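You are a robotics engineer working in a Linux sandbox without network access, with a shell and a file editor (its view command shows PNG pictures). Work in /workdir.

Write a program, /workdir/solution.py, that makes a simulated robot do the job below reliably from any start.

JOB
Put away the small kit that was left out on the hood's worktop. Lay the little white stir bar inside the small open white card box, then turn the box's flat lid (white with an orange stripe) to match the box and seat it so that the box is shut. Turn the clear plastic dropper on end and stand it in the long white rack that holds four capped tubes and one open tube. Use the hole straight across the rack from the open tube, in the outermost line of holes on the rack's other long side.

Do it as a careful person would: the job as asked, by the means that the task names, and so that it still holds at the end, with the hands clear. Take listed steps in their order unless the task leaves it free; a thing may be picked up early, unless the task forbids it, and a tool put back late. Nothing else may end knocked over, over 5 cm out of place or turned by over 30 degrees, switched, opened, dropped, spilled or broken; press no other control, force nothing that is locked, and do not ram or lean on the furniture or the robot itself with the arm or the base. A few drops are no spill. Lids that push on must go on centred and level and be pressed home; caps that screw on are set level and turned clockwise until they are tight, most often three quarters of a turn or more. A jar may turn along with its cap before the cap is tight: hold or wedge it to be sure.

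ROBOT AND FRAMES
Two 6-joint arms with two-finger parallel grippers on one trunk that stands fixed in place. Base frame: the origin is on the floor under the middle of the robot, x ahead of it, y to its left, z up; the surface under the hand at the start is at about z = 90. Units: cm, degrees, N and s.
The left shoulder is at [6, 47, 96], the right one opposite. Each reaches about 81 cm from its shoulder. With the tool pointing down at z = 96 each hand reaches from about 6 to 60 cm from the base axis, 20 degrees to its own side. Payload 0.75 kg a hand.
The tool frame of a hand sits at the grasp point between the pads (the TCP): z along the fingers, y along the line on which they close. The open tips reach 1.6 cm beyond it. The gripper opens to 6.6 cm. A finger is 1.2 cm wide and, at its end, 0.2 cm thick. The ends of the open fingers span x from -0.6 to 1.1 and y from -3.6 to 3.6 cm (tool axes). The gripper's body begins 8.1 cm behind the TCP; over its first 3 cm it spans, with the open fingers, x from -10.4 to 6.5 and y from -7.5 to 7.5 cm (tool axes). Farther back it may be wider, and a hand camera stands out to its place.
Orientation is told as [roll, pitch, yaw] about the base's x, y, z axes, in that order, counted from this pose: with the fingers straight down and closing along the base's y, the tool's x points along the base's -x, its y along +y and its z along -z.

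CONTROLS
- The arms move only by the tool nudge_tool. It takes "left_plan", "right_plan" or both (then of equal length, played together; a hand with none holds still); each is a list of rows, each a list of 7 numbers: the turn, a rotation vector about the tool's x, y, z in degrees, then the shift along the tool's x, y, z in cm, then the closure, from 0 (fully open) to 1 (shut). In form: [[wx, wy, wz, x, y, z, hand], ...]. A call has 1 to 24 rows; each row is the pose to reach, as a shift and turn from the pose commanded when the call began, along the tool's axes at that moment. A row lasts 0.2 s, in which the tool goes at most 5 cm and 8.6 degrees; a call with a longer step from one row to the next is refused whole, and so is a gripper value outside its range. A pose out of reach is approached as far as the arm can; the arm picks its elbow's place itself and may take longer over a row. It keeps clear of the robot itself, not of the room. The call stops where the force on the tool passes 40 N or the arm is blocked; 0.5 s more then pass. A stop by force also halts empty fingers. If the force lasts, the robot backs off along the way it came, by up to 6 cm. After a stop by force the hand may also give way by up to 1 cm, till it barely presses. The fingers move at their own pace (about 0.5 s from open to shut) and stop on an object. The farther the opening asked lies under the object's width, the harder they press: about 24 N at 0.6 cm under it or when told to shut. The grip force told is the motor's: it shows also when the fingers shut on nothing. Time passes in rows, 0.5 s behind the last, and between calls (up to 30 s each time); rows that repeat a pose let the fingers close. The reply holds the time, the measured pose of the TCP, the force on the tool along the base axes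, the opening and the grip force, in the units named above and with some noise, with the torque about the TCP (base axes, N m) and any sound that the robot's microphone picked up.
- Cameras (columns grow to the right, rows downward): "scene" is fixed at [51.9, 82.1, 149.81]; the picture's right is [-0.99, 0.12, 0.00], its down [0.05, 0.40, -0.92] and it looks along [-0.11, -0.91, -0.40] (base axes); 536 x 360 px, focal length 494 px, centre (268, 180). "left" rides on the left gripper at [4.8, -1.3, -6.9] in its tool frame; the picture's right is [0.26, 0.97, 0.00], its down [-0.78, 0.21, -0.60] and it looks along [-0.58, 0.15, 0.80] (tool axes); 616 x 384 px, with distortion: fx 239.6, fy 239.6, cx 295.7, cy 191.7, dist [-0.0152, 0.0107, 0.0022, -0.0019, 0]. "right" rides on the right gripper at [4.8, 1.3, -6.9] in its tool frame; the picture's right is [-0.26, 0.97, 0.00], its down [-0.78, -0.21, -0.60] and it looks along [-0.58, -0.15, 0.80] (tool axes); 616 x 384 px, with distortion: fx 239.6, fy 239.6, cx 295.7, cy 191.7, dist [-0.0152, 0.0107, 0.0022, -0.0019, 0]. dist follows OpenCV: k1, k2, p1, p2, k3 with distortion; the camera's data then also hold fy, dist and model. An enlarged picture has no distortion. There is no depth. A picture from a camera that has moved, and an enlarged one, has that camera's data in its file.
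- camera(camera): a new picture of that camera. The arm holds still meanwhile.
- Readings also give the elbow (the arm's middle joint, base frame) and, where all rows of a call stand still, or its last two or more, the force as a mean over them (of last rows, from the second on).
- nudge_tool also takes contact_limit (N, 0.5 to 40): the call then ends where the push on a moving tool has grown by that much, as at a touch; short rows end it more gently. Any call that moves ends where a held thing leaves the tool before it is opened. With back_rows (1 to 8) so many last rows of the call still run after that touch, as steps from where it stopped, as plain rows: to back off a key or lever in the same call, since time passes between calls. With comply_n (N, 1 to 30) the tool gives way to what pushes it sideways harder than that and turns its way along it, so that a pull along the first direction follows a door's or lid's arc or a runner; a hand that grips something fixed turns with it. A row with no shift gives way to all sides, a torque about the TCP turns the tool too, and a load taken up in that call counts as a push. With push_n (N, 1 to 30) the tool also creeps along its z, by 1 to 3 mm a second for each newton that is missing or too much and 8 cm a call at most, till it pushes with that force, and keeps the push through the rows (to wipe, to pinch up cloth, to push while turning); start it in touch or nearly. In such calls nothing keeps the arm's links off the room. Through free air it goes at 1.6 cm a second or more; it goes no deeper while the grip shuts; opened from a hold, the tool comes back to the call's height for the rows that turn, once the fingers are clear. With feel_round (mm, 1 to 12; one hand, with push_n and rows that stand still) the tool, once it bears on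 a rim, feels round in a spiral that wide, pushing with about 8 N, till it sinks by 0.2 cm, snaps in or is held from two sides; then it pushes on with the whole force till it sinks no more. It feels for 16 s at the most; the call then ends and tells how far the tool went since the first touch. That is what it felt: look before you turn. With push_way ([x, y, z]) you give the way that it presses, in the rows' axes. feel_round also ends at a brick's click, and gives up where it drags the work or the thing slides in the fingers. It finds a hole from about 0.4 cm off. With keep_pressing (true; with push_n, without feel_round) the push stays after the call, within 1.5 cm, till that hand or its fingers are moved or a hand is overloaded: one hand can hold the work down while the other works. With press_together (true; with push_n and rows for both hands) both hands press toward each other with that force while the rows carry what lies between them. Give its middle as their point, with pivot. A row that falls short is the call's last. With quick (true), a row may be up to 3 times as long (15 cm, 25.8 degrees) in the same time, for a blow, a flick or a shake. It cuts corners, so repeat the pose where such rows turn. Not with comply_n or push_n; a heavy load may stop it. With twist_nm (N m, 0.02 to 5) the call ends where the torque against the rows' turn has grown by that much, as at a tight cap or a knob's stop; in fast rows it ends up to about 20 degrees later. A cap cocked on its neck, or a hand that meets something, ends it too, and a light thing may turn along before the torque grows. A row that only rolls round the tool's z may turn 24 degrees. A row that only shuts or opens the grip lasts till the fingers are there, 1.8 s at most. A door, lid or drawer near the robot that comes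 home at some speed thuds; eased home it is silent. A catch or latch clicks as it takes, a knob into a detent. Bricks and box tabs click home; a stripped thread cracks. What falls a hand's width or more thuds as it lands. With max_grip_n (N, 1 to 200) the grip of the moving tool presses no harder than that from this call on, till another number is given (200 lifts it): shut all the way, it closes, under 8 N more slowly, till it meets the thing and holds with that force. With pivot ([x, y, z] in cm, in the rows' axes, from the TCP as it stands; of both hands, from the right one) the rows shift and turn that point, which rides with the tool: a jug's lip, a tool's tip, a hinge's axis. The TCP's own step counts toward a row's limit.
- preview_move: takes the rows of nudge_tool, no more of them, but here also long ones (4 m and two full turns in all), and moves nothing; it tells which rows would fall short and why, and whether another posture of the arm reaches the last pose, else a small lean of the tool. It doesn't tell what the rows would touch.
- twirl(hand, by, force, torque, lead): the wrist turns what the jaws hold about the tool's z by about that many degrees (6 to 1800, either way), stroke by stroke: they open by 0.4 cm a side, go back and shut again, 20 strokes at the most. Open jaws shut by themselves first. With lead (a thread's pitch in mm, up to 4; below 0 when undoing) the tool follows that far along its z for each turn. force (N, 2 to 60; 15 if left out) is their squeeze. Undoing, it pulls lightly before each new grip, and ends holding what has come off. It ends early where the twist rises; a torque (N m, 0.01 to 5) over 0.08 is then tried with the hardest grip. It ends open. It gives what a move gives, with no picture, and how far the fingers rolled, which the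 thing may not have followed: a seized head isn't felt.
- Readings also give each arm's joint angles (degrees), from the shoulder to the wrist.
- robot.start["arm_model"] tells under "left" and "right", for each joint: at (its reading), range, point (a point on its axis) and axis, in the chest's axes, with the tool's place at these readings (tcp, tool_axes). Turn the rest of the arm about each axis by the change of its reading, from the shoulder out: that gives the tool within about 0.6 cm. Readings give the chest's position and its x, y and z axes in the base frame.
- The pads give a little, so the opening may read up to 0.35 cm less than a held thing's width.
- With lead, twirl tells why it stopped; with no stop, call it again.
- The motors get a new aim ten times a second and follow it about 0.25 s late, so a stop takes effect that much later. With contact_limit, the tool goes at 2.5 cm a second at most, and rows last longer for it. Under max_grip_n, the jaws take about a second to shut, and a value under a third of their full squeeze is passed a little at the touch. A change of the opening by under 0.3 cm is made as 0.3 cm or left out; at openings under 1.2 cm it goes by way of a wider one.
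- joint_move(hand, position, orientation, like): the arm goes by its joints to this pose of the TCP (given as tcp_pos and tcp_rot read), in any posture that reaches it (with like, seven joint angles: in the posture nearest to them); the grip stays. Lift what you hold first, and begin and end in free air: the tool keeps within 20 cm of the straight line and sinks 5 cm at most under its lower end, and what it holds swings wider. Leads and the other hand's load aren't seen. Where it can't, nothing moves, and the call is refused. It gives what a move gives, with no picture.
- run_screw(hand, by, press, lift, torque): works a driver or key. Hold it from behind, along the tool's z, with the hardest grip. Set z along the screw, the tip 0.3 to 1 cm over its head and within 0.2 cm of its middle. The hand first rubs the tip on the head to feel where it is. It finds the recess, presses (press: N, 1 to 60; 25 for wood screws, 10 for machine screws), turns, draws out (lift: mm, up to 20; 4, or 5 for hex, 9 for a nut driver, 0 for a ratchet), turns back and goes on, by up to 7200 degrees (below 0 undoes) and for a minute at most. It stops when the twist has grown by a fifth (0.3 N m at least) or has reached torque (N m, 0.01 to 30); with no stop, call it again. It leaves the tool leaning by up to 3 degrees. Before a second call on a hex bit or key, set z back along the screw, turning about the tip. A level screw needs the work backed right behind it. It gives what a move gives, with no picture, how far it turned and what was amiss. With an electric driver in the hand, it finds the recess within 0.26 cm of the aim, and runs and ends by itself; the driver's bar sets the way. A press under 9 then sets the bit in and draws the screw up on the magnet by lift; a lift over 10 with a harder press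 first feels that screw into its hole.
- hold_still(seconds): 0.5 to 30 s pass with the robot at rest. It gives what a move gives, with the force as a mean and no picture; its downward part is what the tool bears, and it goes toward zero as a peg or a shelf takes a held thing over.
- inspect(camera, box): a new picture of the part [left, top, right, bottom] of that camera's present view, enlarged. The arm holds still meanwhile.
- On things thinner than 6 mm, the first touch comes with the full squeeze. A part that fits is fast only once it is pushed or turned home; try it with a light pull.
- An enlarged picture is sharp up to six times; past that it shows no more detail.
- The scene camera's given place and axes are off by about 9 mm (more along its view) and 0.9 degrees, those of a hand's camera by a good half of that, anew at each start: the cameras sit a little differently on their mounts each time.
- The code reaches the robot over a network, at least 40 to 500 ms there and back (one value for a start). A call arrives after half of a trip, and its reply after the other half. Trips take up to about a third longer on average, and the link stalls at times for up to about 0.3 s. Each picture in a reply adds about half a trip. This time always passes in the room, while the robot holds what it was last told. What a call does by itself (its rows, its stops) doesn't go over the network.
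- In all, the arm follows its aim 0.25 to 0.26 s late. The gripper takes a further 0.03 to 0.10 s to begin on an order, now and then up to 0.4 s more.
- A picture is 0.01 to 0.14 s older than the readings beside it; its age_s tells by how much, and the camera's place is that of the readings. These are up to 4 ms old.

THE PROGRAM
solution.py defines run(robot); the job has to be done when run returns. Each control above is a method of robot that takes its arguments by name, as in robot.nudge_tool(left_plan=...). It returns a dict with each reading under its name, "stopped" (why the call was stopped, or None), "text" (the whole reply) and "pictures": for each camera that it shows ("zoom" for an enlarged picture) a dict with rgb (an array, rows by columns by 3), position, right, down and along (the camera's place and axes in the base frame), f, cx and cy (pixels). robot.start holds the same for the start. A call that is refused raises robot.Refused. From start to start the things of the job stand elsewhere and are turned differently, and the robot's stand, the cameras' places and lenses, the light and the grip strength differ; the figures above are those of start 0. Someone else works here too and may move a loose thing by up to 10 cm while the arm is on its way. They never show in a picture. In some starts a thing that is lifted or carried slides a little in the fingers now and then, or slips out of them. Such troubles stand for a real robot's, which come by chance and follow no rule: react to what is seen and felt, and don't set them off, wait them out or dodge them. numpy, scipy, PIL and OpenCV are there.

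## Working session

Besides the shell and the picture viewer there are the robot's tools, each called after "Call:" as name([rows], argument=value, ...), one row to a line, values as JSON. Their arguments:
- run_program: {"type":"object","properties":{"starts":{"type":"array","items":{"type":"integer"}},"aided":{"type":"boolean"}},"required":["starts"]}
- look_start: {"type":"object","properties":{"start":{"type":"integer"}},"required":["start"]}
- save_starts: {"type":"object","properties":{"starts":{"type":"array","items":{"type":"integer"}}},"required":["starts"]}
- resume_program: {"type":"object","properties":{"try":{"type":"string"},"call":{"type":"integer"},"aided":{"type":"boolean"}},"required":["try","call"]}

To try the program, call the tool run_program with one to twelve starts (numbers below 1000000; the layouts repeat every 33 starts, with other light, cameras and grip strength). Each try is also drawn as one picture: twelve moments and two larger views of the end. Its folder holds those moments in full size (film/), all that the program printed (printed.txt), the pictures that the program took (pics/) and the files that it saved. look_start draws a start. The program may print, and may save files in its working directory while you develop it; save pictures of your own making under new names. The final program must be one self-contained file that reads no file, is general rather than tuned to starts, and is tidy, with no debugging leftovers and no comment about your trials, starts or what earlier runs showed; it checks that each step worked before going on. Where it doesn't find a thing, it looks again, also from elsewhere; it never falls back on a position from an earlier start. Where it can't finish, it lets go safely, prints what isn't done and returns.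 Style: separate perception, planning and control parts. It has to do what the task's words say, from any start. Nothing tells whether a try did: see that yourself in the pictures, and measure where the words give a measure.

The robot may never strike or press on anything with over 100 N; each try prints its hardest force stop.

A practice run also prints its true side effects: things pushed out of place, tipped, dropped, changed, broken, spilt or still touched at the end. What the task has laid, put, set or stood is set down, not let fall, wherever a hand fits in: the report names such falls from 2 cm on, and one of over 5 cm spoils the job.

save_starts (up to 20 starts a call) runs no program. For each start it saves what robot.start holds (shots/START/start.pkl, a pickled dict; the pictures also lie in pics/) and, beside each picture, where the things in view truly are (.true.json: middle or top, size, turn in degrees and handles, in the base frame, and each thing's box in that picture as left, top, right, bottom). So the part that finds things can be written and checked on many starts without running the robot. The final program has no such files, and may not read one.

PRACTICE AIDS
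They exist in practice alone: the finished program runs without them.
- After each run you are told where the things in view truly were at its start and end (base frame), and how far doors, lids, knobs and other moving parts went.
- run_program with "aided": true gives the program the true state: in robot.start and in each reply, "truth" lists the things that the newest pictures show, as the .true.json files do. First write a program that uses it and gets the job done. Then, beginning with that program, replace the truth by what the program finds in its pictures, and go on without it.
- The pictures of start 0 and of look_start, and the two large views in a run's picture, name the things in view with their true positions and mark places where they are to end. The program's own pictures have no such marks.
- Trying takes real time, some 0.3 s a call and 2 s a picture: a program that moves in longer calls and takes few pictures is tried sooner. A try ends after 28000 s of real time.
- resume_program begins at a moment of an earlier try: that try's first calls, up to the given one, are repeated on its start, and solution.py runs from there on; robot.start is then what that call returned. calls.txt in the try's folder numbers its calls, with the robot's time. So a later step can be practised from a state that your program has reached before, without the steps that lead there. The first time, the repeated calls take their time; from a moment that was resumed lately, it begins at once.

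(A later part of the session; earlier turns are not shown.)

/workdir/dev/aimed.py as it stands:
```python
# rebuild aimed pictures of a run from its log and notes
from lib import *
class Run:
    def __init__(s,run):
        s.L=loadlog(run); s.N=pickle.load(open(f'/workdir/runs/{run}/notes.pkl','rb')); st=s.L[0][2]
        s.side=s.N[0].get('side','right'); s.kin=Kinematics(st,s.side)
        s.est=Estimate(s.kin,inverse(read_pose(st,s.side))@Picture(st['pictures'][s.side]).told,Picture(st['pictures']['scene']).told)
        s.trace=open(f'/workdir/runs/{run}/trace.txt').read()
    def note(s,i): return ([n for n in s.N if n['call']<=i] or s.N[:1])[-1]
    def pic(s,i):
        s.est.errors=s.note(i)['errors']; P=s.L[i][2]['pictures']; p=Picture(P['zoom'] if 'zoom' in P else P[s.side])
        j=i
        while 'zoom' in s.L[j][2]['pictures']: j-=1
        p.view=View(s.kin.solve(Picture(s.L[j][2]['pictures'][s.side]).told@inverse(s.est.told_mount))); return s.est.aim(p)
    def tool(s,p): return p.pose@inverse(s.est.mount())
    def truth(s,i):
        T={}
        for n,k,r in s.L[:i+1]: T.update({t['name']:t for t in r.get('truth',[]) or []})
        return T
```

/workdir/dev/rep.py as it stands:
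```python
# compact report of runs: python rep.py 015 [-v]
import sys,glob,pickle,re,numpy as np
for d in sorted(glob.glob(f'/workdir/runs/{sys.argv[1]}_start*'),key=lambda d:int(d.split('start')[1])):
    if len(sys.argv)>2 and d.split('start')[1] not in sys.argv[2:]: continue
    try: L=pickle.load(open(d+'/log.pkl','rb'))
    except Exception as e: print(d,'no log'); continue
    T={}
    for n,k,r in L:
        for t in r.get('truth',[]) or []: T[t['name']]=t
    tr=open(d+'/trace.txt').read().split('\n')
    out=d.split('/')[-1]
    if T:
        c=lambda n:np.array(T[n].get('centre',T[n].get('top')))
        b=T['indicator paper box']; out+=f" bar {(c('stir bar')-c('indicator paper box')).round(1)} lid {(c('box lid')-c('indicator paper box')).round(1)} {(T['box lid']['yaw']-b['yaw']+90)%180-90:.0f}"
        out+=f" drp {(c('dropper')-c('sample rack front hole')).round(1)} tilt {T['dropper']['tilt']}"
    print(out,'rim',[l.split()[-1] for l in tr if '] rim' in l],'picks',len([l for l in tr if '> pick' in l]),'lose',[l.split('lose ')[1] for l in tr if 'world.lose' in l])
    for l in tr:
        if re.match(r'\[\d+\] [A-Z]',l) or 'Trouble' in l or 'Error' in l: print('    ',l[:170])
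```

Call:
run_program(starts=[63,64,65,66,67,68,69,70,71,72,73,74], aided=true)

```text
start 63: the program ran to its end; ended at 458 s after 209 calls; force stops 0; side effects: none; picture: runs/043_start63/film.png
truly, at the start (base frame, cm): stir bar middle [40.3, -16.9, 90.5], turned -25.0 degrees; indicator paper box middle [39.2, -9.5, 91.3], turned -7.0 degrees; dropper middle [49.9, -12.5, 90.7], turned 99.0 degrees; sample rack front hole top [65.2, -11.5, 90.5], turned -92.0 degrees; heat knob middle [37.9, -26.5, 96.6], turned to 0.0 degrees (shut 0.0, open 270.0); large flask middle [49.8, -31.0, 110.1], turned -104.0 degrees; stir knob middle [37.9, -36.0, 96.6], turned to 90.0 degrees (shut 0.0, open 270.0); thermometer middle [49.8, -31.4, 116.6], turned -135.0 degrees; hotplate stirrer middle [46.3, -31.2, 115.0], turned -90.0 degrees; small beaker middle [65.0, 46.0, 93.6], turned -125.0 degrees; box lid middle [43.0, 0.0, 90.1], turned -90.0 degrees; teaspoon middle [63.5, 65.5, 90.7], turned -84.0 degrees; battery balance tare key middle [70.1, 54.1, 93.6], slid to -0.0 (shut 0.0, open 0.2); rubber stopper middle [66.0, 22.0, 103.7], turned -60.0 degrees; mixer switch middle [70.1, 32.6, 92.9], turned to -11.0 degrees (shut -11.0, open 11.0); small flask middle [66.0, 22.0, 96.8], turned -60.0 degrees
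truly, at the end (base frame, cm): indicator paper box middle [39.2, -9.3, 91.3], turned -7.0 degrees; dropper middle [64.7, -10.7, 98.3], turned -117.0 degrees; sample rack front hole top [65.3, -11.2, 90.5], turned -92.0 degrees; stir knob middle [37.9, -36.0, 96.6], turned to 90.0 degrees (shut 0.0, open 270.0); heat knob middle [37.9, -26.5, 96.6], turned to 0.0 degrees (shut 0.0, open 270.0); hotplate power switch middle [44.9, -39.2, 92.9], turned to 11.0 degrees (shut -11.0, open 11.0); large flask middle [49.8, -31.0, 110.1], turned -104.0 degrees; thermometer middle [49.8, -31.4, 116.6], turned -135.0 degrees; hotplate stirrer middle [46.3, -31.2, 115.0], turned -90.0 degrees; funnel adaptor middle [46.2, -69.3, 107.9], turned -131.0 degrees; funnel clamp middle [43.7, -72.1, 111.0], turned -131.0 degrees; filter funnel middle [46.5, -68.7, 118.7], turned -104.0 degrees; filter flask middle [46.9, -68.6, 99.6], turned -131.0 degrees; box lid middle [39.2, -9.3, 92.9], turned -7.0 degrees
truly, parts that move: heat knob turns from 0 (shut) to 270 (open) degrees: 0 at the start, 0 to 0 on the way, 0 at the end; stir knob turns from 0 (shut) to 270 (open) degrees: 90 at the start, 90 to 90 on the way, 90 at the end; battery balance tare key slides from 0 (shut) to 2 (open) mm: -0 at the start, -0 to -0 on the way, -0 at the end; mixer switch turns from -11 (shut) to 11 (open) degrees: -11 at the start, -11 to -11 on the way, -11 at the end; stand clamp jaw turns from 0 (shut) to 55 (open) degrees: 0.3 at the start, 0.3 to 0.3 on the way, 0.3 at the end; hotplate power switch turns from -11 (shut) to 11 (open) degrees: 11 at the start, 11 to 11 on the way, 11 at the end
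 cpu 45s calls 210

start 64: the program ran to its end; ended at 660 s after 381 calls; force stops 0; side effects: none; picture: runs/043_start64/film.png
truly, at the start (base frame, cm): stir bar middle [34.1, -9.0, 90.5], turned 164.0 degrees; indicator paper box middle [32.6, 6.1, 91.4], turned 76.0 degrees; dropper middle [47.9, 0.2, 90.7], turned -124.0 degrees; sample rack front hole top [60.2, -1.5, 90.5], turned -92.0 degrees; heat knob middle [32.9, -16.5, 96.6], turned to 0.0 degrees (shut 0.0, open 270.0); large flask middle [44.8, -21.0, 110.1], turned -104.0 degrees; stir knob middle [32.9, -26.0, 96.6], turned to 90.0 degrees (shut 0.0, open 270.0); rubber stopper middle [61.0, 32.0, 103.7], turned -60.0 degrees; thermometer middle [44.8, -21.4, 116.6], turned -135.0 degrees; hotplate stirrer middle [41.3, -21.2, 115.0], turned -90.0 degrees; box lid middle [38.0, 10.0, 90.1], turned -90.0 degrees; small flask middle [61.0, 32.0, 96.8], turned -60.0 degrees; hotplate power switch middle [39.9, -29.3, 92.9], turned to 11.0 degrees (shut -11.0, open 11.0); mixer switch middle [65.1, 42.6, 92.9], turned to -11.0 degrees (shut -11.0, open 11.0); tube cap middle [65.9, -3.6, 99.9], turned -120.0 degrees; sample rack middle [63.1, -0.7, 92.6], turned -92.0 degrees
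truly, at the end (base frame, cm): indicator paper box middle [34.4, 6.0, 91.3], turned 76.0 degrees; dropper middle [59.9, -0.8, 98.3], turned -121.0 degrees; sample rack front hole top [60.2, -1.5, 90.5], turned -92.0 degrees; stir knob middle [32.9, -26.0, 96.6], turned to 90.0 degrees (shut 0.0, open 270.0); funnel adaptor middle [41.2, -59.3, 107.9], turned -131.0 degrees; heat knob middle [32.9, -16.5, 96.6], turned to 0.0 degrees (shut 0.0, open 270.0); stand clamp jaw middle [42.7, -57.4, 110.9], turned to 0.3 degrees (shut 0.0, open 55.0); hotplate power switch middle [39.9, -29.3, 92.9], turned to 11.0 degrees (shut -11.0, open 11.0); large flask middle [44.8, -21.0, 110.1], turned -104.0 degrees; thermometer middle [44.8, -21.4, 116.6], turned -135.0 degrees; filter flask middle [41.9, -58.6, 99.6], turned -131.0 degrees; hotplate stirrer middle [41.3, -21.2, 115.0], turned -90.0 degrees; retort stand middle [42.9, -56.5, 121.0], turned -90.0 degrees; box lid middle [34.4, 6.0, 92.9], turned -105.0 degrees
truly, parts that move: heat knob turns from 0 (shut) to 270 (open) degrees: 0 at the start, 0 to 0 on the way, 0 at the end; stir knob turns from 0 (shut) to 270 (open) degrees: 90 at the start, 90 to 90 on the way, 90 at the end; hotplate power switch turns from -11 (shut) to 11 (open) degrees: 11 at the start, 11 to 11 on the way, 11 at the end; mixer switch turns from -11 (shut) to 11 (open) degrees: -11 at the start, -11 to -11 on the way, -11 at the end; stand clamp jaw turns from 0 (shut) to 55 (open) degrees: 0.3 at the start, 0.3 to 0.3 on the way, 0.3 at the end
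[150] Trying again: a move was cut short (stopped in row 8 (right hand): the held thing left the tool; the commanded pose is now the measured one).
[157] Drag [ 2.17 -1.25  0.  ]
[227] Trying again: a move was cut short (stopped in row 7 (right hand): the held thing left the tool; the commanded pose is now the measured one).
[229] Trying again: the lid has left the fingers. cpu 84s calls 382

start 65: the program ran to its end; ended at 555 s after 273 calls; force stops 0; side effects: none; picture: runs/043_start65/film.png
truly, at the start (base frame, cm): stir bar middle [37.8, 29.7, 90.5], turned 109.0 degrees; indicator paper box middle [40.6, 39.8, 91.3], turned -175.0 degrees; dropper middle [48.9, 35.7, 90.7], turned -95.0 degrees; sample rack front hole top [60.2, 38.5, 90.5], turned -92.0 degrees; pump plug middle [19.1, -60.5, 98.5], turned -117.0 degrees; pliers handle middle [36.3, -46.7, 90.6], turned to 0.0 degrees (shut 0.0, open 24.0); spout cap middle [51.5, -51.4, 103.2], turned -172.0 degrees; box lid middle [38.0, 50.0, 90.1], turned -90.0 degrees; pliers middle [37.4, -44.0, 90.7], turned 178.0 degrees; funnel clamp middle [38.7, -22.1, 111.0], turned -131.0 degrees; thermometer middle [44.8, 18.6, 116.6], turned -135.0 degrees; white wipe middle [39.2, -53.6, 90.1], its own corners [[33.6, -50.9, 90.1], [33.9, -50.9, 90.2], [44.8, -51.2, 90.2], [44.5, -51.2, 90.1]], 55% lying open; large flask middle [44.8, 19.0, 110.1], turned -104.0 degrees; spare hose middle [33.1, -36.2, 89.1]; wash bottle middle [51.4, -50.7, 95.6], turned -172.0 degrees; funnel adaptor middle [41.2, -19.3, 107.9], turned -131.0 degrees
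truly, at the end (base frame, cm): indicator paper box middle [35.3, 34.2, 91.3], turned -176.0 degrees; dropper middle [59.6, 39.3, 98.3], turned -105.0 degrees; sample rack front hole top [60.1, 38.6, 90.5], turned -92.0 degrees; cold water valve middle [18.0, -60.1, 113.5], turned to 180.0 degrees (shut 0.0, open 180.0); pump plug middle [19.1, -60.5, 98.5], turned -117.0 degrees; box lid middle [35.3, 34.2, 92.9], turned 5.0 degrees; pliers handle middle [36.3, -46.7, 90.6], turned to 0.0 degrees (shut 0.0, open 24.0); pliers middle [37.4, -44.0, 90.7], turned 178.0 degrees; heat knob middle [32.9, 23.5, 96.6], turned to 0.0 degrees (shut 0.0, open 270.0); spare hose middle [33.1, -36.2, 89.1]; white wipe middle [39.2, -53.6, 90.1], its own corners [[33.6, -50.9, 90.1], [33.9, -50.9, 90.2], [44.8, -51.2, 90.2], [44.5, -51.2, 90.1]], 55% lying open; extension lead plug middle [20.7, -78.0, 101.5], turned -90.0 degrees; funnel clamp middle [38.7, -22.1, 111.0], turned -131.0 degrees; spare lead plug middle [20.7, -78.0, 97.5], turned -90.0 degrees; stir knob middle [32.9, 14.0, 96.6], turned to 90.0 degrees (shut 0.0, open 270.0); spout cap middle [51.5, -51.4, 103.2], turned -172.0 degrees
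truly, parts that move: pliers handle turns from 0 (shut) to 24 (open) degrees: 0 at the start, 0 to 0 on the way, 0 at the end; stir knob turns from 0 (shut) to 270 (open) degrees: 90 at the start, 90 to 90 on the way, 90 at the end; heat knob turns from 0 (shut) to 270 (open) degrees: 0 at the start, 0 to 0 on the way, 0 at the end; cold water valve turns from 0 (shut) to 180 (open) degrees: 180 at the start, 180 to 180 on the way, 180 at the end
[184] Trying again: the dropper does not stand upright in its hole.
[226] Trying again: the dropper does not stand upright in its hole. cpu 50s calls 274

start 66: the program ran to its end; ended at 423 s after 253 calls; force stops 0; side effects: none; picture: runs/043_start66/film.png
truly, at the start (base frame, cm): stir bar middle [40.9, -21.4, 90.5], turned -82.0 degrees; indicator paper box middle [48.1, -19.7, 91.3], turned -141.0 degrees; dropper middle [55.0, -13.0, 90.7], turned -90.0 degrees; sample rack front hole top [65.2, -16.5, 90.5], turned -92.0 degrees; heat knob middle [37.9, -31.5, 96.6], turned to 0.0 degrees (shut 0.0, open 270.0); stir knob middle [37.9, -41.0, 96.6], turned to 90.0 degrees (shut 0.0, open 270.0); large flask middle [49.8, -36.0, 110.1], turned -104.0 degrees; thermometer middle [49.8, -36.4, 116.6], turned -135.0 degrees; hotplate stirrer middle [46.3, -36.2, 115.0], turned -90.0 degrees; small beaker middle [65.0, 41.0, 93.6], turned -125.0 degrees; teaspoon middle [63.5, 60.5, 90.7], turned -84.0 degrees; box lid middle [43.0, -5.0, 90.1], turned -90.0 degrees; battery balance tare key middle [70.1, 49.1, 93.6], slid to -0.0 (shut 0.0, open 0.2); rubber stopper middle [66.0, 17.0, 103.7], turned -60.0 degrees; medium beaker middle [68.0, 73.0, 94.8], turned -62.0 degrees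; mixer cup middle [77.0, 30.0, 100.0], slid to -0.0 (shut 0.0, open 0.4)
truly, at the end (base frame, cm): indicator paper box middle [49.4, -21.1, 91.3], turned -142.0 degrees; dropper middle [64.7, -15.9, 98.3], turned -128.0 degrees; sample rack front hole top [65.3, -16.5, 90.5], turned -92.0 degrees; stir knob middle [37.9, -41.0, 96.6], turned to 90.0 degrees (shut 0.0, open 270.0); heat knob middle [37.9, -31.5, 96.6], turned to 0.0 degrees (shut 0.0, open 270.0); large flask middle [49.8, -36.0, 110.1], turned -104.0 degrees; thermometer middle [49.8, -36.4, 116.6], turned -135.0 degrees; hotplate stirrer middle [46.3, -36.2, 115.0], turned -90.0 degrees; box lid middle [49.4, -21.1, 92.9], turned 38.0 degrees; stand clamp jaw middle [47.7, -72.4, 110.9], turned to 0.3 degrees (shut 0.0, open 55.0); funnel adaptor middle [46.2, -74.3, 107.9], turned -131.0 degrees; filter funnel middle [46.5, -73.7, 118.7], turned -104.0 degrees; funnel clamp middle [43.7, -77.1, 111.0], turned -131.0 degrees
truly, parts that move: heat knob turns from 0 (shut) to 270 (open) degrees: 0 at the start, 0 to 0 on the way, 0 at the end; stir knob turns from 0 (shut) to 270 (open) degrees: 90 at the start, 90 to 90 on the way, 90 at the end; battery balance tare key slides from 0 (shut) to 2 (open) mm: -0 at the start, -0 to -0 on the way, -0 at the end; mixer cup slides from 0 (shut) to 4 (open) mm: -0 at the start, -0 to -0 on the way, -0 at the end; stand clamp jaw turns from 0 (shut) to 55 (open) degrees: 0.3 at the start, 0.3 to 0.3 on the way, 0.3 at the end
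[64] Trying again: the hand was held up on its way down.
[76] Trying again: the hand was held up on its way down. cpu 49s calls 254

start 67: the program ran to its end; ended at 405 s after 213 calls; force stops 0; side effects: none; picture: runs/043_start67/film.png
truly, at the start (base frame, cm): stir bar middle [36.7, -6.6, 90.5], turned -83.0 degrees; indicator paper box middle [47.9, -13.3, 91.3], turned -154.0 degrees; dropper middle [45.1, 0.0, 90.7], turned 95.0 degrees; sample rack front hole top [60.2, -11.5, 90.5], turned -92.0 degrees; heat knob middle [32.9, -26.5, 96.6], turned to 0.0 degrees (shut 0.0, open 270.0); large flask middle [44.8, -31.0, 110.1], turned -104.0 degrees; thermometer middle [44.8, -31.4, 116.6], turned -135.0 degrees; stir knob middle [32.9, -36.0, 96.6], turned to 90.0 degrees (shut 0.0, open 270.0); hotplate stirrer middle [41.3, -31.2, 115.0], turned -90.0 degrees; rubber stopper middle [61.0, 22.0, 103.7], turned -60.0 degrees; box lid middle [38.0, 0.0, 90.1], turned -90.0 degrees; small flask middle [61.0, 22.0, 96.8], turned -60.0 degrees; hotplate power switch middle [39.9, -39.3, 92.9], turned to 11.0 degrees (shut -11.0, open 11.0); tube cap middle [65.7, -19.3, 99.9], turned -115.0 degrees; tube cap middle [65.8, -17.4, 99.9], turned -70.0 degrees; tube cap middle [65.8, -15.5, 99.9], turned -105.0 degrees
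truly, at the end (base frame, cm): indicator paper box middle [48.0, -13.2, 91.3], turned -154.0 degrees; dropper middle [59.4, -10.7, 98.2], turned -74.0 degrees; sample rack front hole top [60.2, -11.3, 90.5], turned -92.0 degrees; stir knob middle [32.9, -36.0, 96.6], turned to 90.0 degrees (shut 0.0, open 270.0); heat knob middle [32.9, -26.5, 96.6], turned to 0.0 degrees (shut 0.0, open 270.0); hotplate power switch middle [39.9, -39.3, 92.9], turned to 11.0 degrees (shut -11.0, open 11.0); large flask middle [44.8, -31.0, 110.1], turned -104.0 degrees; thermometer middle [44.8, -31.4, 116.6], turned -135.0 degrees; hotplate stirrer middle [41.3, -31.2, 115.0], turned -90.0 degrees; filter flask middle [41.9, -68.6, 99.6], turned -131.0 degrees; retort stand middle [42.9, -66.5, 121.0], turned -90.0 degrees
truly, parts that move: heat knob turns from 0 (shut) to 270 (open) degrees: 0 at the start, 0 to 0 on the way, 0 at the end; stir knob turns from 0 (shut) to 270 (open) degrees: 90 at the start, 90 to 90 on the way, 90 at the end; hotplate power switch turns from -11 (shut) to 11 (open) degrees: 11 at the start, 11 to 11 on the way, 11 at the end
[113] Trying again: a move was cut short (stopped in row 19 (right hand): the held thing left the tool; the commanded pose is now the measured one). cpu 47s calls 214

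start 68: the program ran to its end; ended at 367 s after 204 calls; force stops 0; side effects: none; picture: runs/043_start68/film.png
truly, at the start (base frame, cm): stir bar middle [42.5, -24.3, 90.5], turned 31.0 degrees; indicator paper box middle [33.3, -12.7, 91.4], turned 163.0 degrees; dropper middle [48.0, -13.3, 90.7], turned 56.0 degrees; sample rack front hole top [60.2, -16.5, 90.5], turned -92.0 degrees; heat knob middle [32.9, -31.5, 96.6], turned to 0.0 degrees (shut 0.0, open 270.0); large flask middle [44.8, -36.0, 110.1], turned -104.0 degrees; stir knob middle [32.9, -41.0, 96.6], turned to 90.0 degrees (shut 0.0, open 270.0); hotplate stirrer middle [41.3, -36.2, 115.0], turned -90.0 degrees; small beaker middle [60.0, 41.0, 93.6], turned -125.0 degrees; box lid middle [38.0, -5.0, 90.1], turned -90.0 degrees; teaspoon middle [58.5, 60.5, 90.7], turned -84.0 degrees; battery balance tare key middle [65.1, 49.1, 93.6], slid to -0.0 (shut 0.0, open 0.2); mixer switch middle [65.1, 27.6, 92.9], turned to -11.0 degrees (shut -11.0, open 11.0); rubber stopper middle [61.0, 17.0, 103.7], turned -60.0 degrees; mixer cup middle [72.0, 30.0, 100.0], slid to -0.0 (shut 0.0, open 0.4); medium beaker middle [63.0, 73.0, 94.8], turned -62.0 degrees
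truly, at the end (base frame, cm): indicator paper box middle [33.5, -12.5, 91.4], turned 163.0 degrees; dropper middle [59.9, -15.6, 98.3], turned -118.0 degrees; sample rack front hole top [60.2, -16.3, 90.5], turned -92.0 degrees; stir knob middle [32.9, -41.0, 96.6], turned to 90.0 degrees (shut 0.0, open 270.0); heat knob middle [32.9, -31.5, 96.6], turned to 0.0 degrees (shut 0.0, open 270.0); large flask middle [44.8, -36.0, 110.1], turned -104.0 degrees; hotplate power switch middle [39.9, -44.2, 92.9], turned to 11.0 degrees (shut -11.0, open 11.0); hotplate stirrer middle [41.3, -36.2, 115.0], turned -90.0 degrees; box lid middle [33.5, -12.5, 92.9], turned -17.0 degrees; funnel adaptor middle [41.2, -74.3, 107.9], turned -131.0 degrees; filter flask middle [41.9, -73.6, 99.6], turned -131.0 degrees; retort stand middle [42.9, -71.5, 121.0], turned -90.0 degrees
truly, parts that move: heat knob turns from 0 (shut) to 270 (open) degrees: 0 at the start, 0 to 0 on the way, 0 at the end; stir knob turns from 0 (shut) to 270 (open) degrees: 90 at the start, 90 to 90 on the way, 90 at the end; battery balance tare key slides from 0 (shut) to 2 (open) mm: -0 at the start, -0 to -0 on the way, -0 at the end; mixer switch turns from -11 (shut) to 11 (open) degrees: -11 at the start, -11 to -11 on the way, -11 at the end; mixer cup slides from 0 (shut) to 4 (open) mm: -0 at the start, -0 to -0 on the way, -0 at the end; hotplate power switch turns from -11 (shut) to 11 (open) degrees: 11 at the start, 11 to 11 on the way, 11 at the end
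 cpu 42s calls 205

start 69: the program ran to its end; ended at 421 s after 220 calls; force stops 0; side effects: none; picture: runs/043_start69/film.png
truly, at the start (base frame, cm): stir bar middle [41.7, -25.5, 90.5], turned -17.0 degrees; indicator paper box middle [42.8, -10.6, 91.3], turned -180.0 degrees; dropper middle [39.3, -15.5, 90.7], turned 2.0 degrees; sample rack front hole top [60.2, -16.5, 90.5], turned -92.0 degrees; heat knob middle [32.9, -31.5, 96.6], turned to 0.0 degrees (shut 0.0, open 270.0); large flask middle [44.8, -36.0, 110.1], turned -104.0 degrees; stir knob middle [32.9, -41.0, 96.6], turned to 90.0 degrees (shut 0.0, open 270.0); hotplate stirrer middle [41.3, -36.2, 115.0], turned -90.0 degrees; small beaker middle [60.0, 41.0, 93.6], turned -125.0 degrees; teaspoon middle [58.5, 60.5, 90.7], turned -84.0 degrees; battery balance tare key middle [65.1, 49.1, 93.6], slid to -0.0 (shut 0.0, open 0.2); box lid middle [38.0, -5.0, 90.1], turned -90.0 degrees; tube cap middle [65.7, -24.3, 99.9], turned -115.0 degrees; tube cap middle [65.8, -22.4, 99.9], turned -70.0 degrees; tube cap middle [65.8, -20.5, 99.9], turned -105.0 degrees; tube cap middle [65.9, -18.6, 99.9], turned -120.0 degrees
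truly, at the end (base frame, cm): indicator paper box middle [42.9, -10.5, 91.3], turned -179.0 degrees; dropper middle [59.8, -15.8, 98.3], turned -120.0 degrees; sample rack front hole top [60.3, -16.4, 90.5], turned -92.0 degrees; stir knob middle [32.9, -41.0, 96.6], turned to 90.0 degrees (shut 0.0, open 270.0); heat knob middle [32.9, -31.5, 96.6], turned to 0.0 degrees (shut 0.0, open 270.0); large flask middle [44.8, -36.0, 110.1], turned -104.0 degrees; hotplate power switch middle [39.9, -44.2, 92.9], turned to 11.0 degrees (shut -11.0, open 11.0); hotplate stirrer middle [41.3, -36.2, 115.0], turned -90.0 degrees; filter flask middle [41.9, -73.6, 99.6], turned -131.0 degrees; retort stand middle [42.9, -71.5, 121.0], turned -90.0 degrees
truly, parts that move: heat knob turns from 0 (shut) to 270 (open) degrees: 0 at the start, 0 to 0 on the way, 0 at the end; stir knob turns from 0 (shut) to 270 (open) degrees: 90 at the start, 90 to 90 on the way, 90 at the end; battery balance tare key slides from 0 (shut) to 2 (open) mm: -0 at the start, -0 to -0 on the way, -0 at the end; hotplate power switch turns from -11 (shut) to 11 (open) degrees: 11 at the start, 11 to 11 on the way, 11 at the end
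[102] Trying again: a move was cut short (stopped in row 7 (right hand): the held thing left the tool; the commanded pose is now the measured one).
[104] Trying again: the lid has left the fingers. cpu 47s calls 221

start 70: the program ran to its end; ended at 381 s after 225 calls; force stops 0; side effects: none; picture: runs/043_start70/film.png
truly, at the start (base frame, cm): stir bar middle [47.1, -18.7, 90.5], turned 174.0 degrees; indicator paper box middle [46.5, -8.7, 91.3], turned 61.0 degrees; dropper middle [57.3, -9.8, 90.7], turned -95.0 degrees; sample rack front hole top [70.2, -11.5, 90.5], turned -92.0 degrees; heat knob middle [42.9, -26.5, 96.6], turned to 0.0 degrees (shut 0.0, open 270.0); large flask middle [54.8, -31.0, 110.1], turned -104.0 degrees; thermometer middle [54.8, -31.4, 116.6], turned -135.0 degrees; box lid middle [48.0, 0.0, 90.1], turned -90.0 degrees; hotplate stirrer middle [51.3, -31.2, 115.0], turned -90.0 degrees
truly, at the end (base frame, cm): indicator paper box middle [46.6, -8.6, 91.3], turned 61.0 degrees; dropper middle [69.8, -11.0, 98.3], turned -124.0 degrees; sample rack front hole top [70.2, -11.5, 90.5], turned -92.0 degrees; stir knob middle [42.9, -36.0, 96.6], turned to 90.0 degrees (shut 0.0, open 270.0); heat knob middle [42.9, -26.5, 96.6], turned to 0.0 degrees (shut 0.0, open 270.0); hotplate power switch middle [49.9, -39.2, 92.9], turned to 11.0 degrees (shut -11.0, open 11.0); large flask middle [54.8, -31.0, 110.1], turned -104.0 degrees; thermometer middle [54.8, -31.4, 116.6], turned -135.0 degrees; hotplate stirrer middle [51.3, -31.2, 115.0], turned -90.0 degrees
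truly, parts that move: heat knob turns from 0 (shut) to 270 (open) degrees: 0 at the start, 0 to 0 on the way, 0 at the end; stir knob turns from 0 (shut) to 270 (open) degrees: 90 at the start, 90 to 90 on the way, 90 at the end; stand clamp jaw turns from 0 (shut) to 55 (open) degrees: 0.3 at the start, 0.3 to 0.3 on the way, 0.3 at the end; hotplate power switch turns from -11 (shut) to 11 (open) degrees: 11 at the start, 11 to 11 on the way, 11 at the end
 cpu 47s calls 226

start 71: the program ran to its end; ended at 352 s after 181 calls; force stops 0; side effects: none; picture: runs/043_start71/film.png
truly, at the start (base frame, cm): stir bar middle [31.8, -6.6, 90.5], turned -151.0 degrees; indicator paper box middle [38.7, -1.4, 91.3], turned -94.0 degrees; dropper middle [47.1, -2.9, 90.7], turned -66.0 degrees; sample rack front hole top [60.2, -1.5, 90.5], turned -92.0 degrees; heat knob middle [32.9, -16.5, 96.6], turned to 0.0 degrees (shut 0.0, open 270.0); large flask middle [44.8, -21.0, 110.1], turned -104.0 degrees; stir knob middle [32.9, -26.0, 96.6], turned to 90.0 degrees (shut 0.0, open 270.0); thermometer middle [44.8, -21.4, 116.6], turned -135.0 degrees; box lid middle [38.0, 10.0, 90.1], turned -90.0 degrees; rubber stopper middle [61.0, 32.0, 103.7], turned -60.0 degrees; hotplate stirrer middle [41.3, -21.2, 115.0], turned -90.0 degrees; small flask middle [61.0, 32.0, 96.8], turned -60.0 degrees; tube cap middle [65.9, -3.6, 99.9], turned -120.0 degrees; sample rack middle [63.1, -0.7, 92.6], turned -92.0 degrees; blank tube middle [65.9, -1.7, 94.5], turned -90.0 degrees; tube cap middle [65.8, -5.5, 99.9], turned -105.0 degrees
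truly, at the end (base frame, cm): indicator paper box middle [38.9, -1.2, 91.3], turned -94.0 degrees; dropper middle [59.9, -0.8, 98.3], turned -112.0 degrees; sample rack front hole top [60.2, -1.3, 90.5], turned -92.0 degrees; stir knob middle [32.9, -26.0, 96.6], turned to 90.0 degrees (shut 0.0, open 270.0); funnel adaptor middle [41.2, -59.3, 107.9], turned -131.0 degrees; heat knob middle [32.9, -16.5, 96.6], turned to 0.0 degrees (shut 0.0, open 270.0); stand clamp jaw middle [42.7, -57.4, 110.9], turned to 0.3 degrees (shut 0.0, open 55.0); hotplate power switch middle [39.9, -29.3, 92.9], turned to 11.0 degrees (shut -11.0, open 11.0); large flask middle [44.8, -21.0, 110.1], turned -104.0 degrees; thermometer middle [44.8, -21.4, 116.6], turned -135.0 degrees; filter flask middle [41.9, -58.6, 99.6], turned -131.0 degrees; stand clamp thumb screw middle [45.7, -59.2, 111.0], turned to 0.0 degrees (shut 0.0, open 720.0); hotplate stirrer middle [41.3, -21.2, 115.0], turned -90.0 degrees; retort stand middle [42.9, -56.5, 121.0], turned -90.0 degrees
truly, parts that move: heat knob turns from 0 (shut) to 270 (open) degrees: 0 at the start, 0 to 0 on the way, 0 at the end; stir knob turns from 0 (shut) to 270 (open) degrees: 90 at the start, 90 to 90 on the way, 90 at the end; stand clamp jaw turns from 0 (shut) to 55 (open) degrees: 0.3 at the start, 0.3 to 0.3 on the way, 0.3 at the end; hotplate power switch turns from -11 (shut) to 11 (open) degrees: 11 at the start, 11 to 11 on the way, 11 at the end; stand clamp thumb screw turns from 0 (shut) to 720 (open) degrees: 0 at the start, 0 to 0 on the way, 0 at the end
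 cpu 44s calls 182

start 72: the program ran to its end; ended at 477 s after 259 calls; force stops 0; side effects: none; picture: runs/043_start72/film.png
truly, at the start (base frame, cm): stir bar middle [36.1, -11.3, 90.5], turned 89.0 degrees; indicator paper box middle [48.3, -15.3, 91.3], turned 101.0 degrees; dropper middle [55.0, -13.0, 90.7], turned -90.0 degrees; sample rack front hole top [65.2, -16.5, 90.5], turned -92.0 degrees; heat knob middle [37.9, -31.5, 96.6], turned to 0.0 degrees (shut 0.0, open 270.0); large flask middle [49.8, -36.0, 110.1], turned -104.0 degrees; stir knob middle [37.9, -41.0, 96.6], turned to 90.0 degrees (shut 0.0, open 270.0); hotplate stirrer middle [46.3, -36.2, 115.0], turned -90.0 degrees; box lid middle [43.0, -5.0, 90.1], turned -90.0 degrees; small beaker middle [65.0, 41.0, 93.6], turned -125.0 degrees; teaspoon middle [63.5, 60.5, 90.7], turned -84.0 degrees; tube cap middle [70.8, -22.4, 99.9], turned -70.0 degrees; tube cap middle [70.8, -20.5, 99.9], turned -105.0 degrees; tube cap middle [70.7, -24.3, 99.9], turned -115.0 degrees; tube cap middle [70.9, -18.6, 99.9], turned -120.0 degrees
truly, at the end (base frame, cm): indicator paper box middle [48.5, -15.3, 91.3], turned 101.0 degrees; dropper middle [64.6, -15.7, 98.3], turned -141.0 degrees; sample rack front hole top [65.2, -16.4, 90.5], turned -92.0 degrees; stir knob middle [37.9, -41.0, 96.6], turned to 90.0 degrees (shut 0.0, open 270.0); heat knob middle [37.9, -31.5, 96.6], turned to 0.0 degrees (shut 0.0, open 270.0); large flask middle [49.8, -36.0, 110.1], turned -104.0 degrees; hotplate stirrer middle [46.3, -36.2, 115.0], turned -90.0 degrees; funnel adaptor middle [46.2, -74.3, 107.9], turned -131.0 degrees
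truly, parts that move: heat knob turns from 0 (shut) to 270 (open) degrees: 0 at the start, 0 to 0 on the way, 0 at the end; stir knob turns from 0 (shut) to 270 (open) degrees: 90 at the start, 90 to 90 on the way, 90 at the end
[214] Trying again: the dropper does not stand upright in its hole. cpu 47s calls 260

start 73: the program ran to its end; ended at 372 s after 202 calls; force stops 0; side effects: none; picture: runs/043_start73/film.png
truly, at the start (base frame, cm): stir bar middle [42.0, -23.3, 90.5], turned 19.0 degrees; indicator paper box middle [43.9, -16.0, 91.3], turned -98.0 degrees; dropper middle [51.0, -10.2, 90.7], turned 73.0 degrees; sample rack front hole top [65.2, -16.5, 90.5], turned -92.0 degrees; heat knob middle [37.9, -31.5, 96.6], turned to 0.0 degrees (shut 0.0, open 270.0); stir knob middle [37.9, -41.0, 96.6], turned to 90.0 degrees (shut 0.0, open 270.0); large flask middle [49.8, -36.0, 110.1], turned -104.0 degrees; thermometer middle [49.8, -36.4, 116.6], turned -135.0 degrees; hotplate stirrer middle [46.3, -36.2, 115.0], turned -90.0 degrees; small beaker middle [65.0, 41.0, 93.6], turned -125.0 degrees; teaspoon middle [63.5, 60.5, 90.7], turned -84.0 degrees; box lid middle [43.0, -5.0, 90.1], turned -90.0 degrees; battery balance tare key middle [70.1, 49.1, 93.6], slid to -0.0 (shut 0.0, open 0.2); rubber stopper middle [66.0, 17.0, 103.7], turned -60.0 degrees; tube cap middle [70.7, -24.3, 99.9], turned -115.0 degrees; tube cap middle [70.8, -22.4, 99.9], turned -70.0 degrees
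truly, at the end (base frame, cm): indicator paper box middle [38.5, -14.2, 91.3], turned -101.0 degrees; dropper middle [64.8, -15.9, 98.3], turned -122.0 degrees; sample rack front hole top [65.2, -16.5, 90.5], turned -92.0 degrees; stir knob middle [37.9, -41.0, 96.6], turned to 90.0 degrees (shut 0.0, open 270.0); heat knob middle [37.9, -31.5, 96.6], turned to 0.0 degrees (shut 0.0, open 270.0); large flask middle [49.8, -36.0, 110.1], turned -104.0 degrees; thermometer middle [49.8, -36.4, 116.6], turned -135.0 degrees; hotplate stirrer middle [46.3, -36.2, 115.0], turned -90.0 degrees; box lid middle [38.5, -14.2, 92.9], turned -101.0 degrees; funnel adaptor middle [46.2, -74.3, 107.9], turned -131.0 degrees; filter funnel middle [46.5, -73.7, 118.7], turned -104.0 degrees; funnel clamp middle [43.7, -77.1, 111.0], turned -131.0 degrees
truly, parts that move: heat knob turns from 0 (shut) to 270 (open) degrees: 0 at the start, 0 to 0 on the way, 0 at the end; stir knob turns from 0 (shut) to 270 (open) degrees: 90 at the start, 90 to 90 on the way, 90 at the end; battery balance tare key slides from 0 (shut) to 2 (open) mm: -0 at the start, -0 to -0 on the way, -0 at the end; hotplate power switch turns from -11 (shut) to 11 (open) degrees: 11 at the start, 11 to 11 on the way, 11 at the end
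 cpu 46s calls 203

start 74: the program ran to its end; ended at 499 s after 252 calls; force stops 0; side effects: none; picture: runs/043_start74/film.png
truly, at the start (base frame, cm): stir bar middle [41.8, -8.4, 90.5], turned 148.0 degrees; indicator paper box middle [46.2, 9.4, 91.3], turned -3.0 degrees; dropper middle [48.9, -1.9, 90.7], turned -93.0 degrees; sample rack front hole top [60.2, -1.5, 90.5], turned -92.0 degrees; heat knob middle [32.9, -16.5, 96.6], turned to 0.0 degrees (shut 0.0, open 270.0); large flask middle [44.8, -21.0, 110.1], turned -104.0 degrees; rubber stopper middle [61.0, 32.0, 103.7], turned -60.0 degrees; thermometer middle [44.8, -21.4, 116.6], turned -135.0 degrees; stir knob middle [32.9, -26.0, 96.6], turned to 90.0 degrees (shut 0.0, open 270.0); box lid middle [38.0, 10.0, 90.1], turned -90.0 degrees; hotplate stirrer middle [41.3, -21.2, 115.0], turned -90.0 degrees; small flask middle [61.0, 32.0, 96.8], turned -60.0 degrees; tube cap middle [65.9, -3.6, 99.9], turned -120.0 degrees; sample rack middle [63.1, -0.7, 92.6], turned -92.0 degrees; blank tube middle [65.9, -1.7, 94.5], turned -90.0 degrees; tube cap middle [65.8, -5.5, 99.9], turned -105.0 degrees
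truly, at the end (base frame, cm): indicator paper box middle [46.3, 8.2, 91.3], turned 19.0 degrees; dropper middle [59.5, -1.0, 98.2], turned -68.0 degrees; sample rack front hole top [60.2, -1.5, 90.5], turned -92.0 degrees; stir knob middle [32.9, -26.0, 96.6], turned to 90.0 degrees (shut 0.0, open 270.0); funnel clamp middle [38.7, -62.1, 111.0], turned -131.0 degrees; heat knob middle [32.9, -16.5, 96.6], turned to 0.0 degrees (shut 0.0, open 270.0); funnel adaptor middle [41.2, -59.3, 107.9], turned -131.0 degrees; stand clamp jaw middle [42.7, -57.4, 110.9], turned to 0.3 degrees (shut 0.0, open 55.0); hotplate power switch middle [39.9, -29.3, 92.9], turned to 11.0 degrees (shut -11.0, open 11.0); filter funnel middle [41.5, -58.8, 118.7], turned -104.0 degrees; large flask middle [44.8, -21.0, 110.1], turned -104.0 degrees; thermometer middle [44.8, -21.4, 116.6], turned -135.0 degrees; filter flask middle [41.9, -58.6, 99.6], turned -131.0 degrees; stand clamp thumb screw middle [45.7, -59.2, 111.0], turned to 0.0 degrees (shut 0.0, open 720.0); hotplate stirrer middle [41.3, -21.2, 115.0], turned -90.0 degrees; retort stand middle [42.9, -56.5, 121.0], turned -90.0 degrees
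truly, parts that move: heat knob turns from 0 (shut) to 270 (open) degrees: 0 at the start, 0 to 0 on the way, 0 at the end; stir knob turns from 0 (shut) to 270 (open) degrees: 90 at the start, 90 to 90 on the way, 90 at the end; hotplate power switch turns from -11 (shut) to 11 (open) degrees: 11 at the start, 11 to 11 on the way, 11 at the end; stand clamp jaw turns from 0 (shut) to 55 (open) degrees: 0.3 at the start, 0.3 to 0.3 on the way, 0.3 at the end; stand clamp thumb screw turns from 0 (shut) to 720 (open) degrees: 0 at the start, 0 to 0 on the way, 0 at the end
 cpu 57s calls 253
```

```bash
cd /workdir; python dev/rep.py 043; dev/x /workdir/dev/rel.py 043; sed -n '/> pick/,$p' runs/043_start66/trace.txt | head -60 | cut -c1-150
```

```text
043_start63 bar [ 0.1  0.4 -0.4] lid [0.  0.  1.6] 0 drp [-0.6  0.5  7.8] tilt 87 rim [] picks 4 lose []
043_start64 bar [-0.1 -0.1 -0.4] lid [0.  0.  1.6] -1 drp [-0.3  0.7  7.8] tilt 86 rim [] picks 8 lose ['lid', 'lid', 'lid']
     [150] Trying again: a move was cut short (stopped in row 8 (right hand): the held thing left the tool; the commanded pose is now the measured one).
     [157] Drag [ 2.17 -1.25  0.  ]
     [227] Trying again: a move was cut short (stopped in row 7 (right hand): the held thing left the tool; the commanded pose is now the measured one).
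     [229] Trying again: the lid has left the fingers.
043_start65 bar [ 0.   0.  -0.4] lid [0.  0.  1.6] 1 drp [-0.5  0.7  7.8] tilt 83 rim [] picks 3 lose ['box']
     [184] Trying again: the dropper does not stand upright in its hole.
     [226] Trying again: the dropper does not stand upright in its hole.
043_start66 bar [ 0.1  0.  -0.4] lid [0.  0.  1.6] 0 drp [-0.6  0.6  7.8] tilt 87 rim [] picks 4 lose []
     [64] Trying again: the hand was held up on its way down.
     [76] Trying again: the hand was held up on its way down.
043_start67 bar [ 0.   0.  -0.4] lid [0.  0.  1.6] 0 drp [-0.8  0.6  7.7] tilt 90 rim [] picks 4 lose ['lid']
     [113] Trying again: a move was cut short (stopped in row 19 (right hand): the held thing left the tool; the commanded pose is now the measured one).
043_start68 bar [ 0.1  0.  -0.5] lid [0.  0.  1.5] 0 drp [-0.3  0.7  7.8] tilt 87 rim [] picks 3 lose []
043_start69 bar [ 0.1  0.2 -0.4] lid [0.  0.  1.6] -1 drp [-0.5  0.6  7.8] tilt 88 rim [] picks 4 lose ['lid']
     [102] Trying again: a move was cut short (stopped in row 7 (right hand): the held thing left the tool; the commanded pose is now the measured one).
     [104] Trying again: the lid has left the fingers.
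043_start70 bar [ 0.  -0.1 -0.4] lid [0.  0.  1.6] -1 drp [-0.4  0.5  7.8] tilt 86 rim [] picks 4 lose []
043_start71 bar [ 0.   0.2 -0.4] lid [0.  0.  1.6] 0 drp [-0.3  0.5  7.8] tilt 87 rim [] picks 3 lose []
043_start72 bar [ 0.   0.2 -0.4] lid [0.  0.  1.6] 0 drp [-0.6  0.7  7.8] tilt 88 rim [] picks 4 lose []
     [214] Trying again: the dropper does not stand upright in its hole.
043_start73 bar [ 0.1  0.  -0.4] lid [0.  0.  1.6] 0 drp [-0.4  0.6  7.8] tilt 87 rim [] picks 3 lose ['box']
043_start74 bar [ 0.3  0.3 -0.4] lid [0.  0.  1.6] -1 drp [-0.7  0.5  7.7] tilt 87 rim [] picks 5 lose []
BAD 3
43/65   173 pre [-0.3  0.5  7.8] y -100 t 87 post [-1.4  0.7  7.2] y  -38 t 90 late tips [-0.14  0.91  7.5 ] dip 39 hd 39 d [-0.04 -0.01 -0.3 ] w0.61
43/65   213 pre [-0.4  0.3  7.7] y -118 t 83 post [1.2 1.1 7.1] y -135 t 61  tips [0.13 1.21 7.15] dip 39 hd 46 d [-0.05 -0.   -0.48] w0.65
43/72   206 pre [-0.4  0.7  7.7] y -119 t 89 post [-1.5  0.8  7.3] y  -18 t107  tips [-0.06  0.79  7.52] dip 37 hd -2 d [-0.01 -0.   -0.2 ] w0.62
GOOD 12
43/63   199 pre [-0.5  0.6  7.7] y -118 t 87 post [-0.5  0.6  7.8] y -117 t 87  tips [-0.1   0.91  7.56] dip 39 hd 28 d [-0.13 -0.05 -0.35] w0.63
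43/64   371 pre [-0.3  0.7  7.7] y -121 t 86 post [-0.3  0.7  7.8] y -121 t 86  tips [0.05 0.85 7.52] dip 32 hd 22 d [-0.1  -0.12 -0.31] w0.65
43/65   258 pre [-0.5  0.4  7.8] y -107 t 84 post [-0.5  0.7  7.8] y -105 t 83  tips [0.29 1.05 7.2 ] dip 33 hd 28 d [-0.07  0.13 -0.21] w0.61
43/66   243 pre [-0.5  0.6  7.7] y -128 t 87 post [-0.5  0.6  7.8] y -128 t 87  tips [-0.14  0.77  7.48] dip 38 hd 10 d [-0.02 -0.04 -0.08] w0.64
43/67   203 pre [-0.4  0.6  7.7] y -118 t 88 post [-0.8  0.6  7.7] y  -74 t 90  tips [0.04 0.86 7.39] dip 31 hd 11 d [-0.15 -0.04 -0.44] w0.64
43/68   194 pre [-0.4  0.6  7.7] y -120 t 87 post [-0.3  0.7  7.8] y -118 t 87  tips [-0.14  0.75  6.2 ] dip 38 hd 10 d [ 0.01 -0.    0.03] w0.61
43/69   210 pre [-0.5  0.6  7.7] y -120 t 88 post [-0.5  0.6  7.8] y -120 t 88  tips [-0.09  0.75  7.58] dip 38 hd 10 d [-0.  0. -0.] w0.67
43/70   215 pre [-0.4  0.6  7.7] y -122 t 86 post [-0.4  0.5  7.8] y -124 t 86  tips [-0.05  0.74  6.88] dip 25 hd 10 d [ 0.01 -0.02  0.03] w0.64
43/71   171 pre [-0.3  0.5  7.8] y -111 t 87 post [-0.3  0.5  7.8] y -112 t 87  tips [-0.07  0.65  6.42] dip 13 hd 17 d [-0.01  0.03 -0.02] w0.65
43/72   246 pre [-0.6  0.7  7.7] y -142 t 88 post [-0.6  0.7  7.8] y -141 t 88  tips [0.15 0.76 7.04] dip 37 hd -2 d [-0.06  0.05 -0.45] w0.62
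43/73   192 pre [-0.4  0.7  7.8] y -122 t 87 post [-0.4  0.6  7.8] y -122 t 87  tips [-0.1   0.7   7.42] dip 38 hd 10 d [ 0.03 -0.07 -0.04] w0.65
43/74   242 pre [-0.4  0.5  7.8] y  -90 t 86 post [-0.7  0.5  7.7] y  -68 t 87  tips [-0.07  0.84  7.65] dip 32 hd 22 d [-0.04 -0.04 -0.26] w0.64
[35] > pick stir bar InBox
[36] travel 2
[39]   observe stir bar True missing []
[41]   observe box True missing []
[42] travel 2
[45]   observe stir bar True missing []
[52] touch 0.08 [-0.03  0.03 -0.08 -0.16  0.04 -0.21]
[53] width 0.88
[54] > set_down InBox
[54] travel low
[58]   observe box True missing []
[58] travel low
[61]   observe box False missing []
[64] Trying again: the hand was held up on its way down.
[66] > set_down InBox
[66] travel low
[68]   world.put box [ 48.33 -20.6   90.  ] 37.37
[69]   observe box True missing []
[69] travel low
[72]   observe box True missing []
[76] Trying again: the hand was held up on its way down.
[78] > set_down InBox
[78] travel low
[80]   world.put box [ 49.12 -21.59  90.  ] 36.92
[81]   observe box True missing []
[81] travel low
[84]   observe box True missing []
[84] travel low
[87]   observe box True missing []
[94] above [-0.04  0.05 -0.08  0.09  0.17 -0.02]
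[94] touch 0.0 [-0.04  0.05 -0.08  0.09  0.17 -0.02]
[94] > let_go InBox ndarray
[97] > study box
[97] travel 3
[102]   observe box True missing []
[104] > pick lid OnBox
[104] travel 2
[109]   observe lid True missing []
[111]   observe box True missing []
[112] travel 2
[115]   observe lid True missing []
[126] touch -0.03 [-0.08  0.12  0.03 -0.08  0.06 -0.15]
[127] width 4.13
[129] held [ 0.05 -0.04 -0.04 -0.26 -0.41  0.16] [15.51 14.51 14.54 14.51 14.52]
[129] > set_down OnBox bool
[129] travel low
[132] held [-0.01  0.   -0.   -0.24  0.17 -0.11] [15.62 14.61 14.63 14.58 14.61]
[134]   observe box True missing []
[134] travel low
[136] held [ 0.    0.    0.   -0.21  0.01 -0.03] [15.74 14.72 14.71 14.7  14.73]
[138]   observe box False missing []
[140] above [-0.03 -0.01 -0.41  0.02 -0.15  0.19]
[144] touch -0.07 [-0.05 -0.    0.07 -0.31  0.46 -0.1 ]
[144] > press_home ndarray
[145] pressed [-0.17 -0.06  0.25 -0.79  1.11 -0.16] True
[146] > let_go OnBox ndarray
[148]   world.put lid [ 49.37 -21.49  92.7 ] 37.33
[149] > pick dropper OnTable
[150] travel 2
[153]   observe dropper True missing []
```

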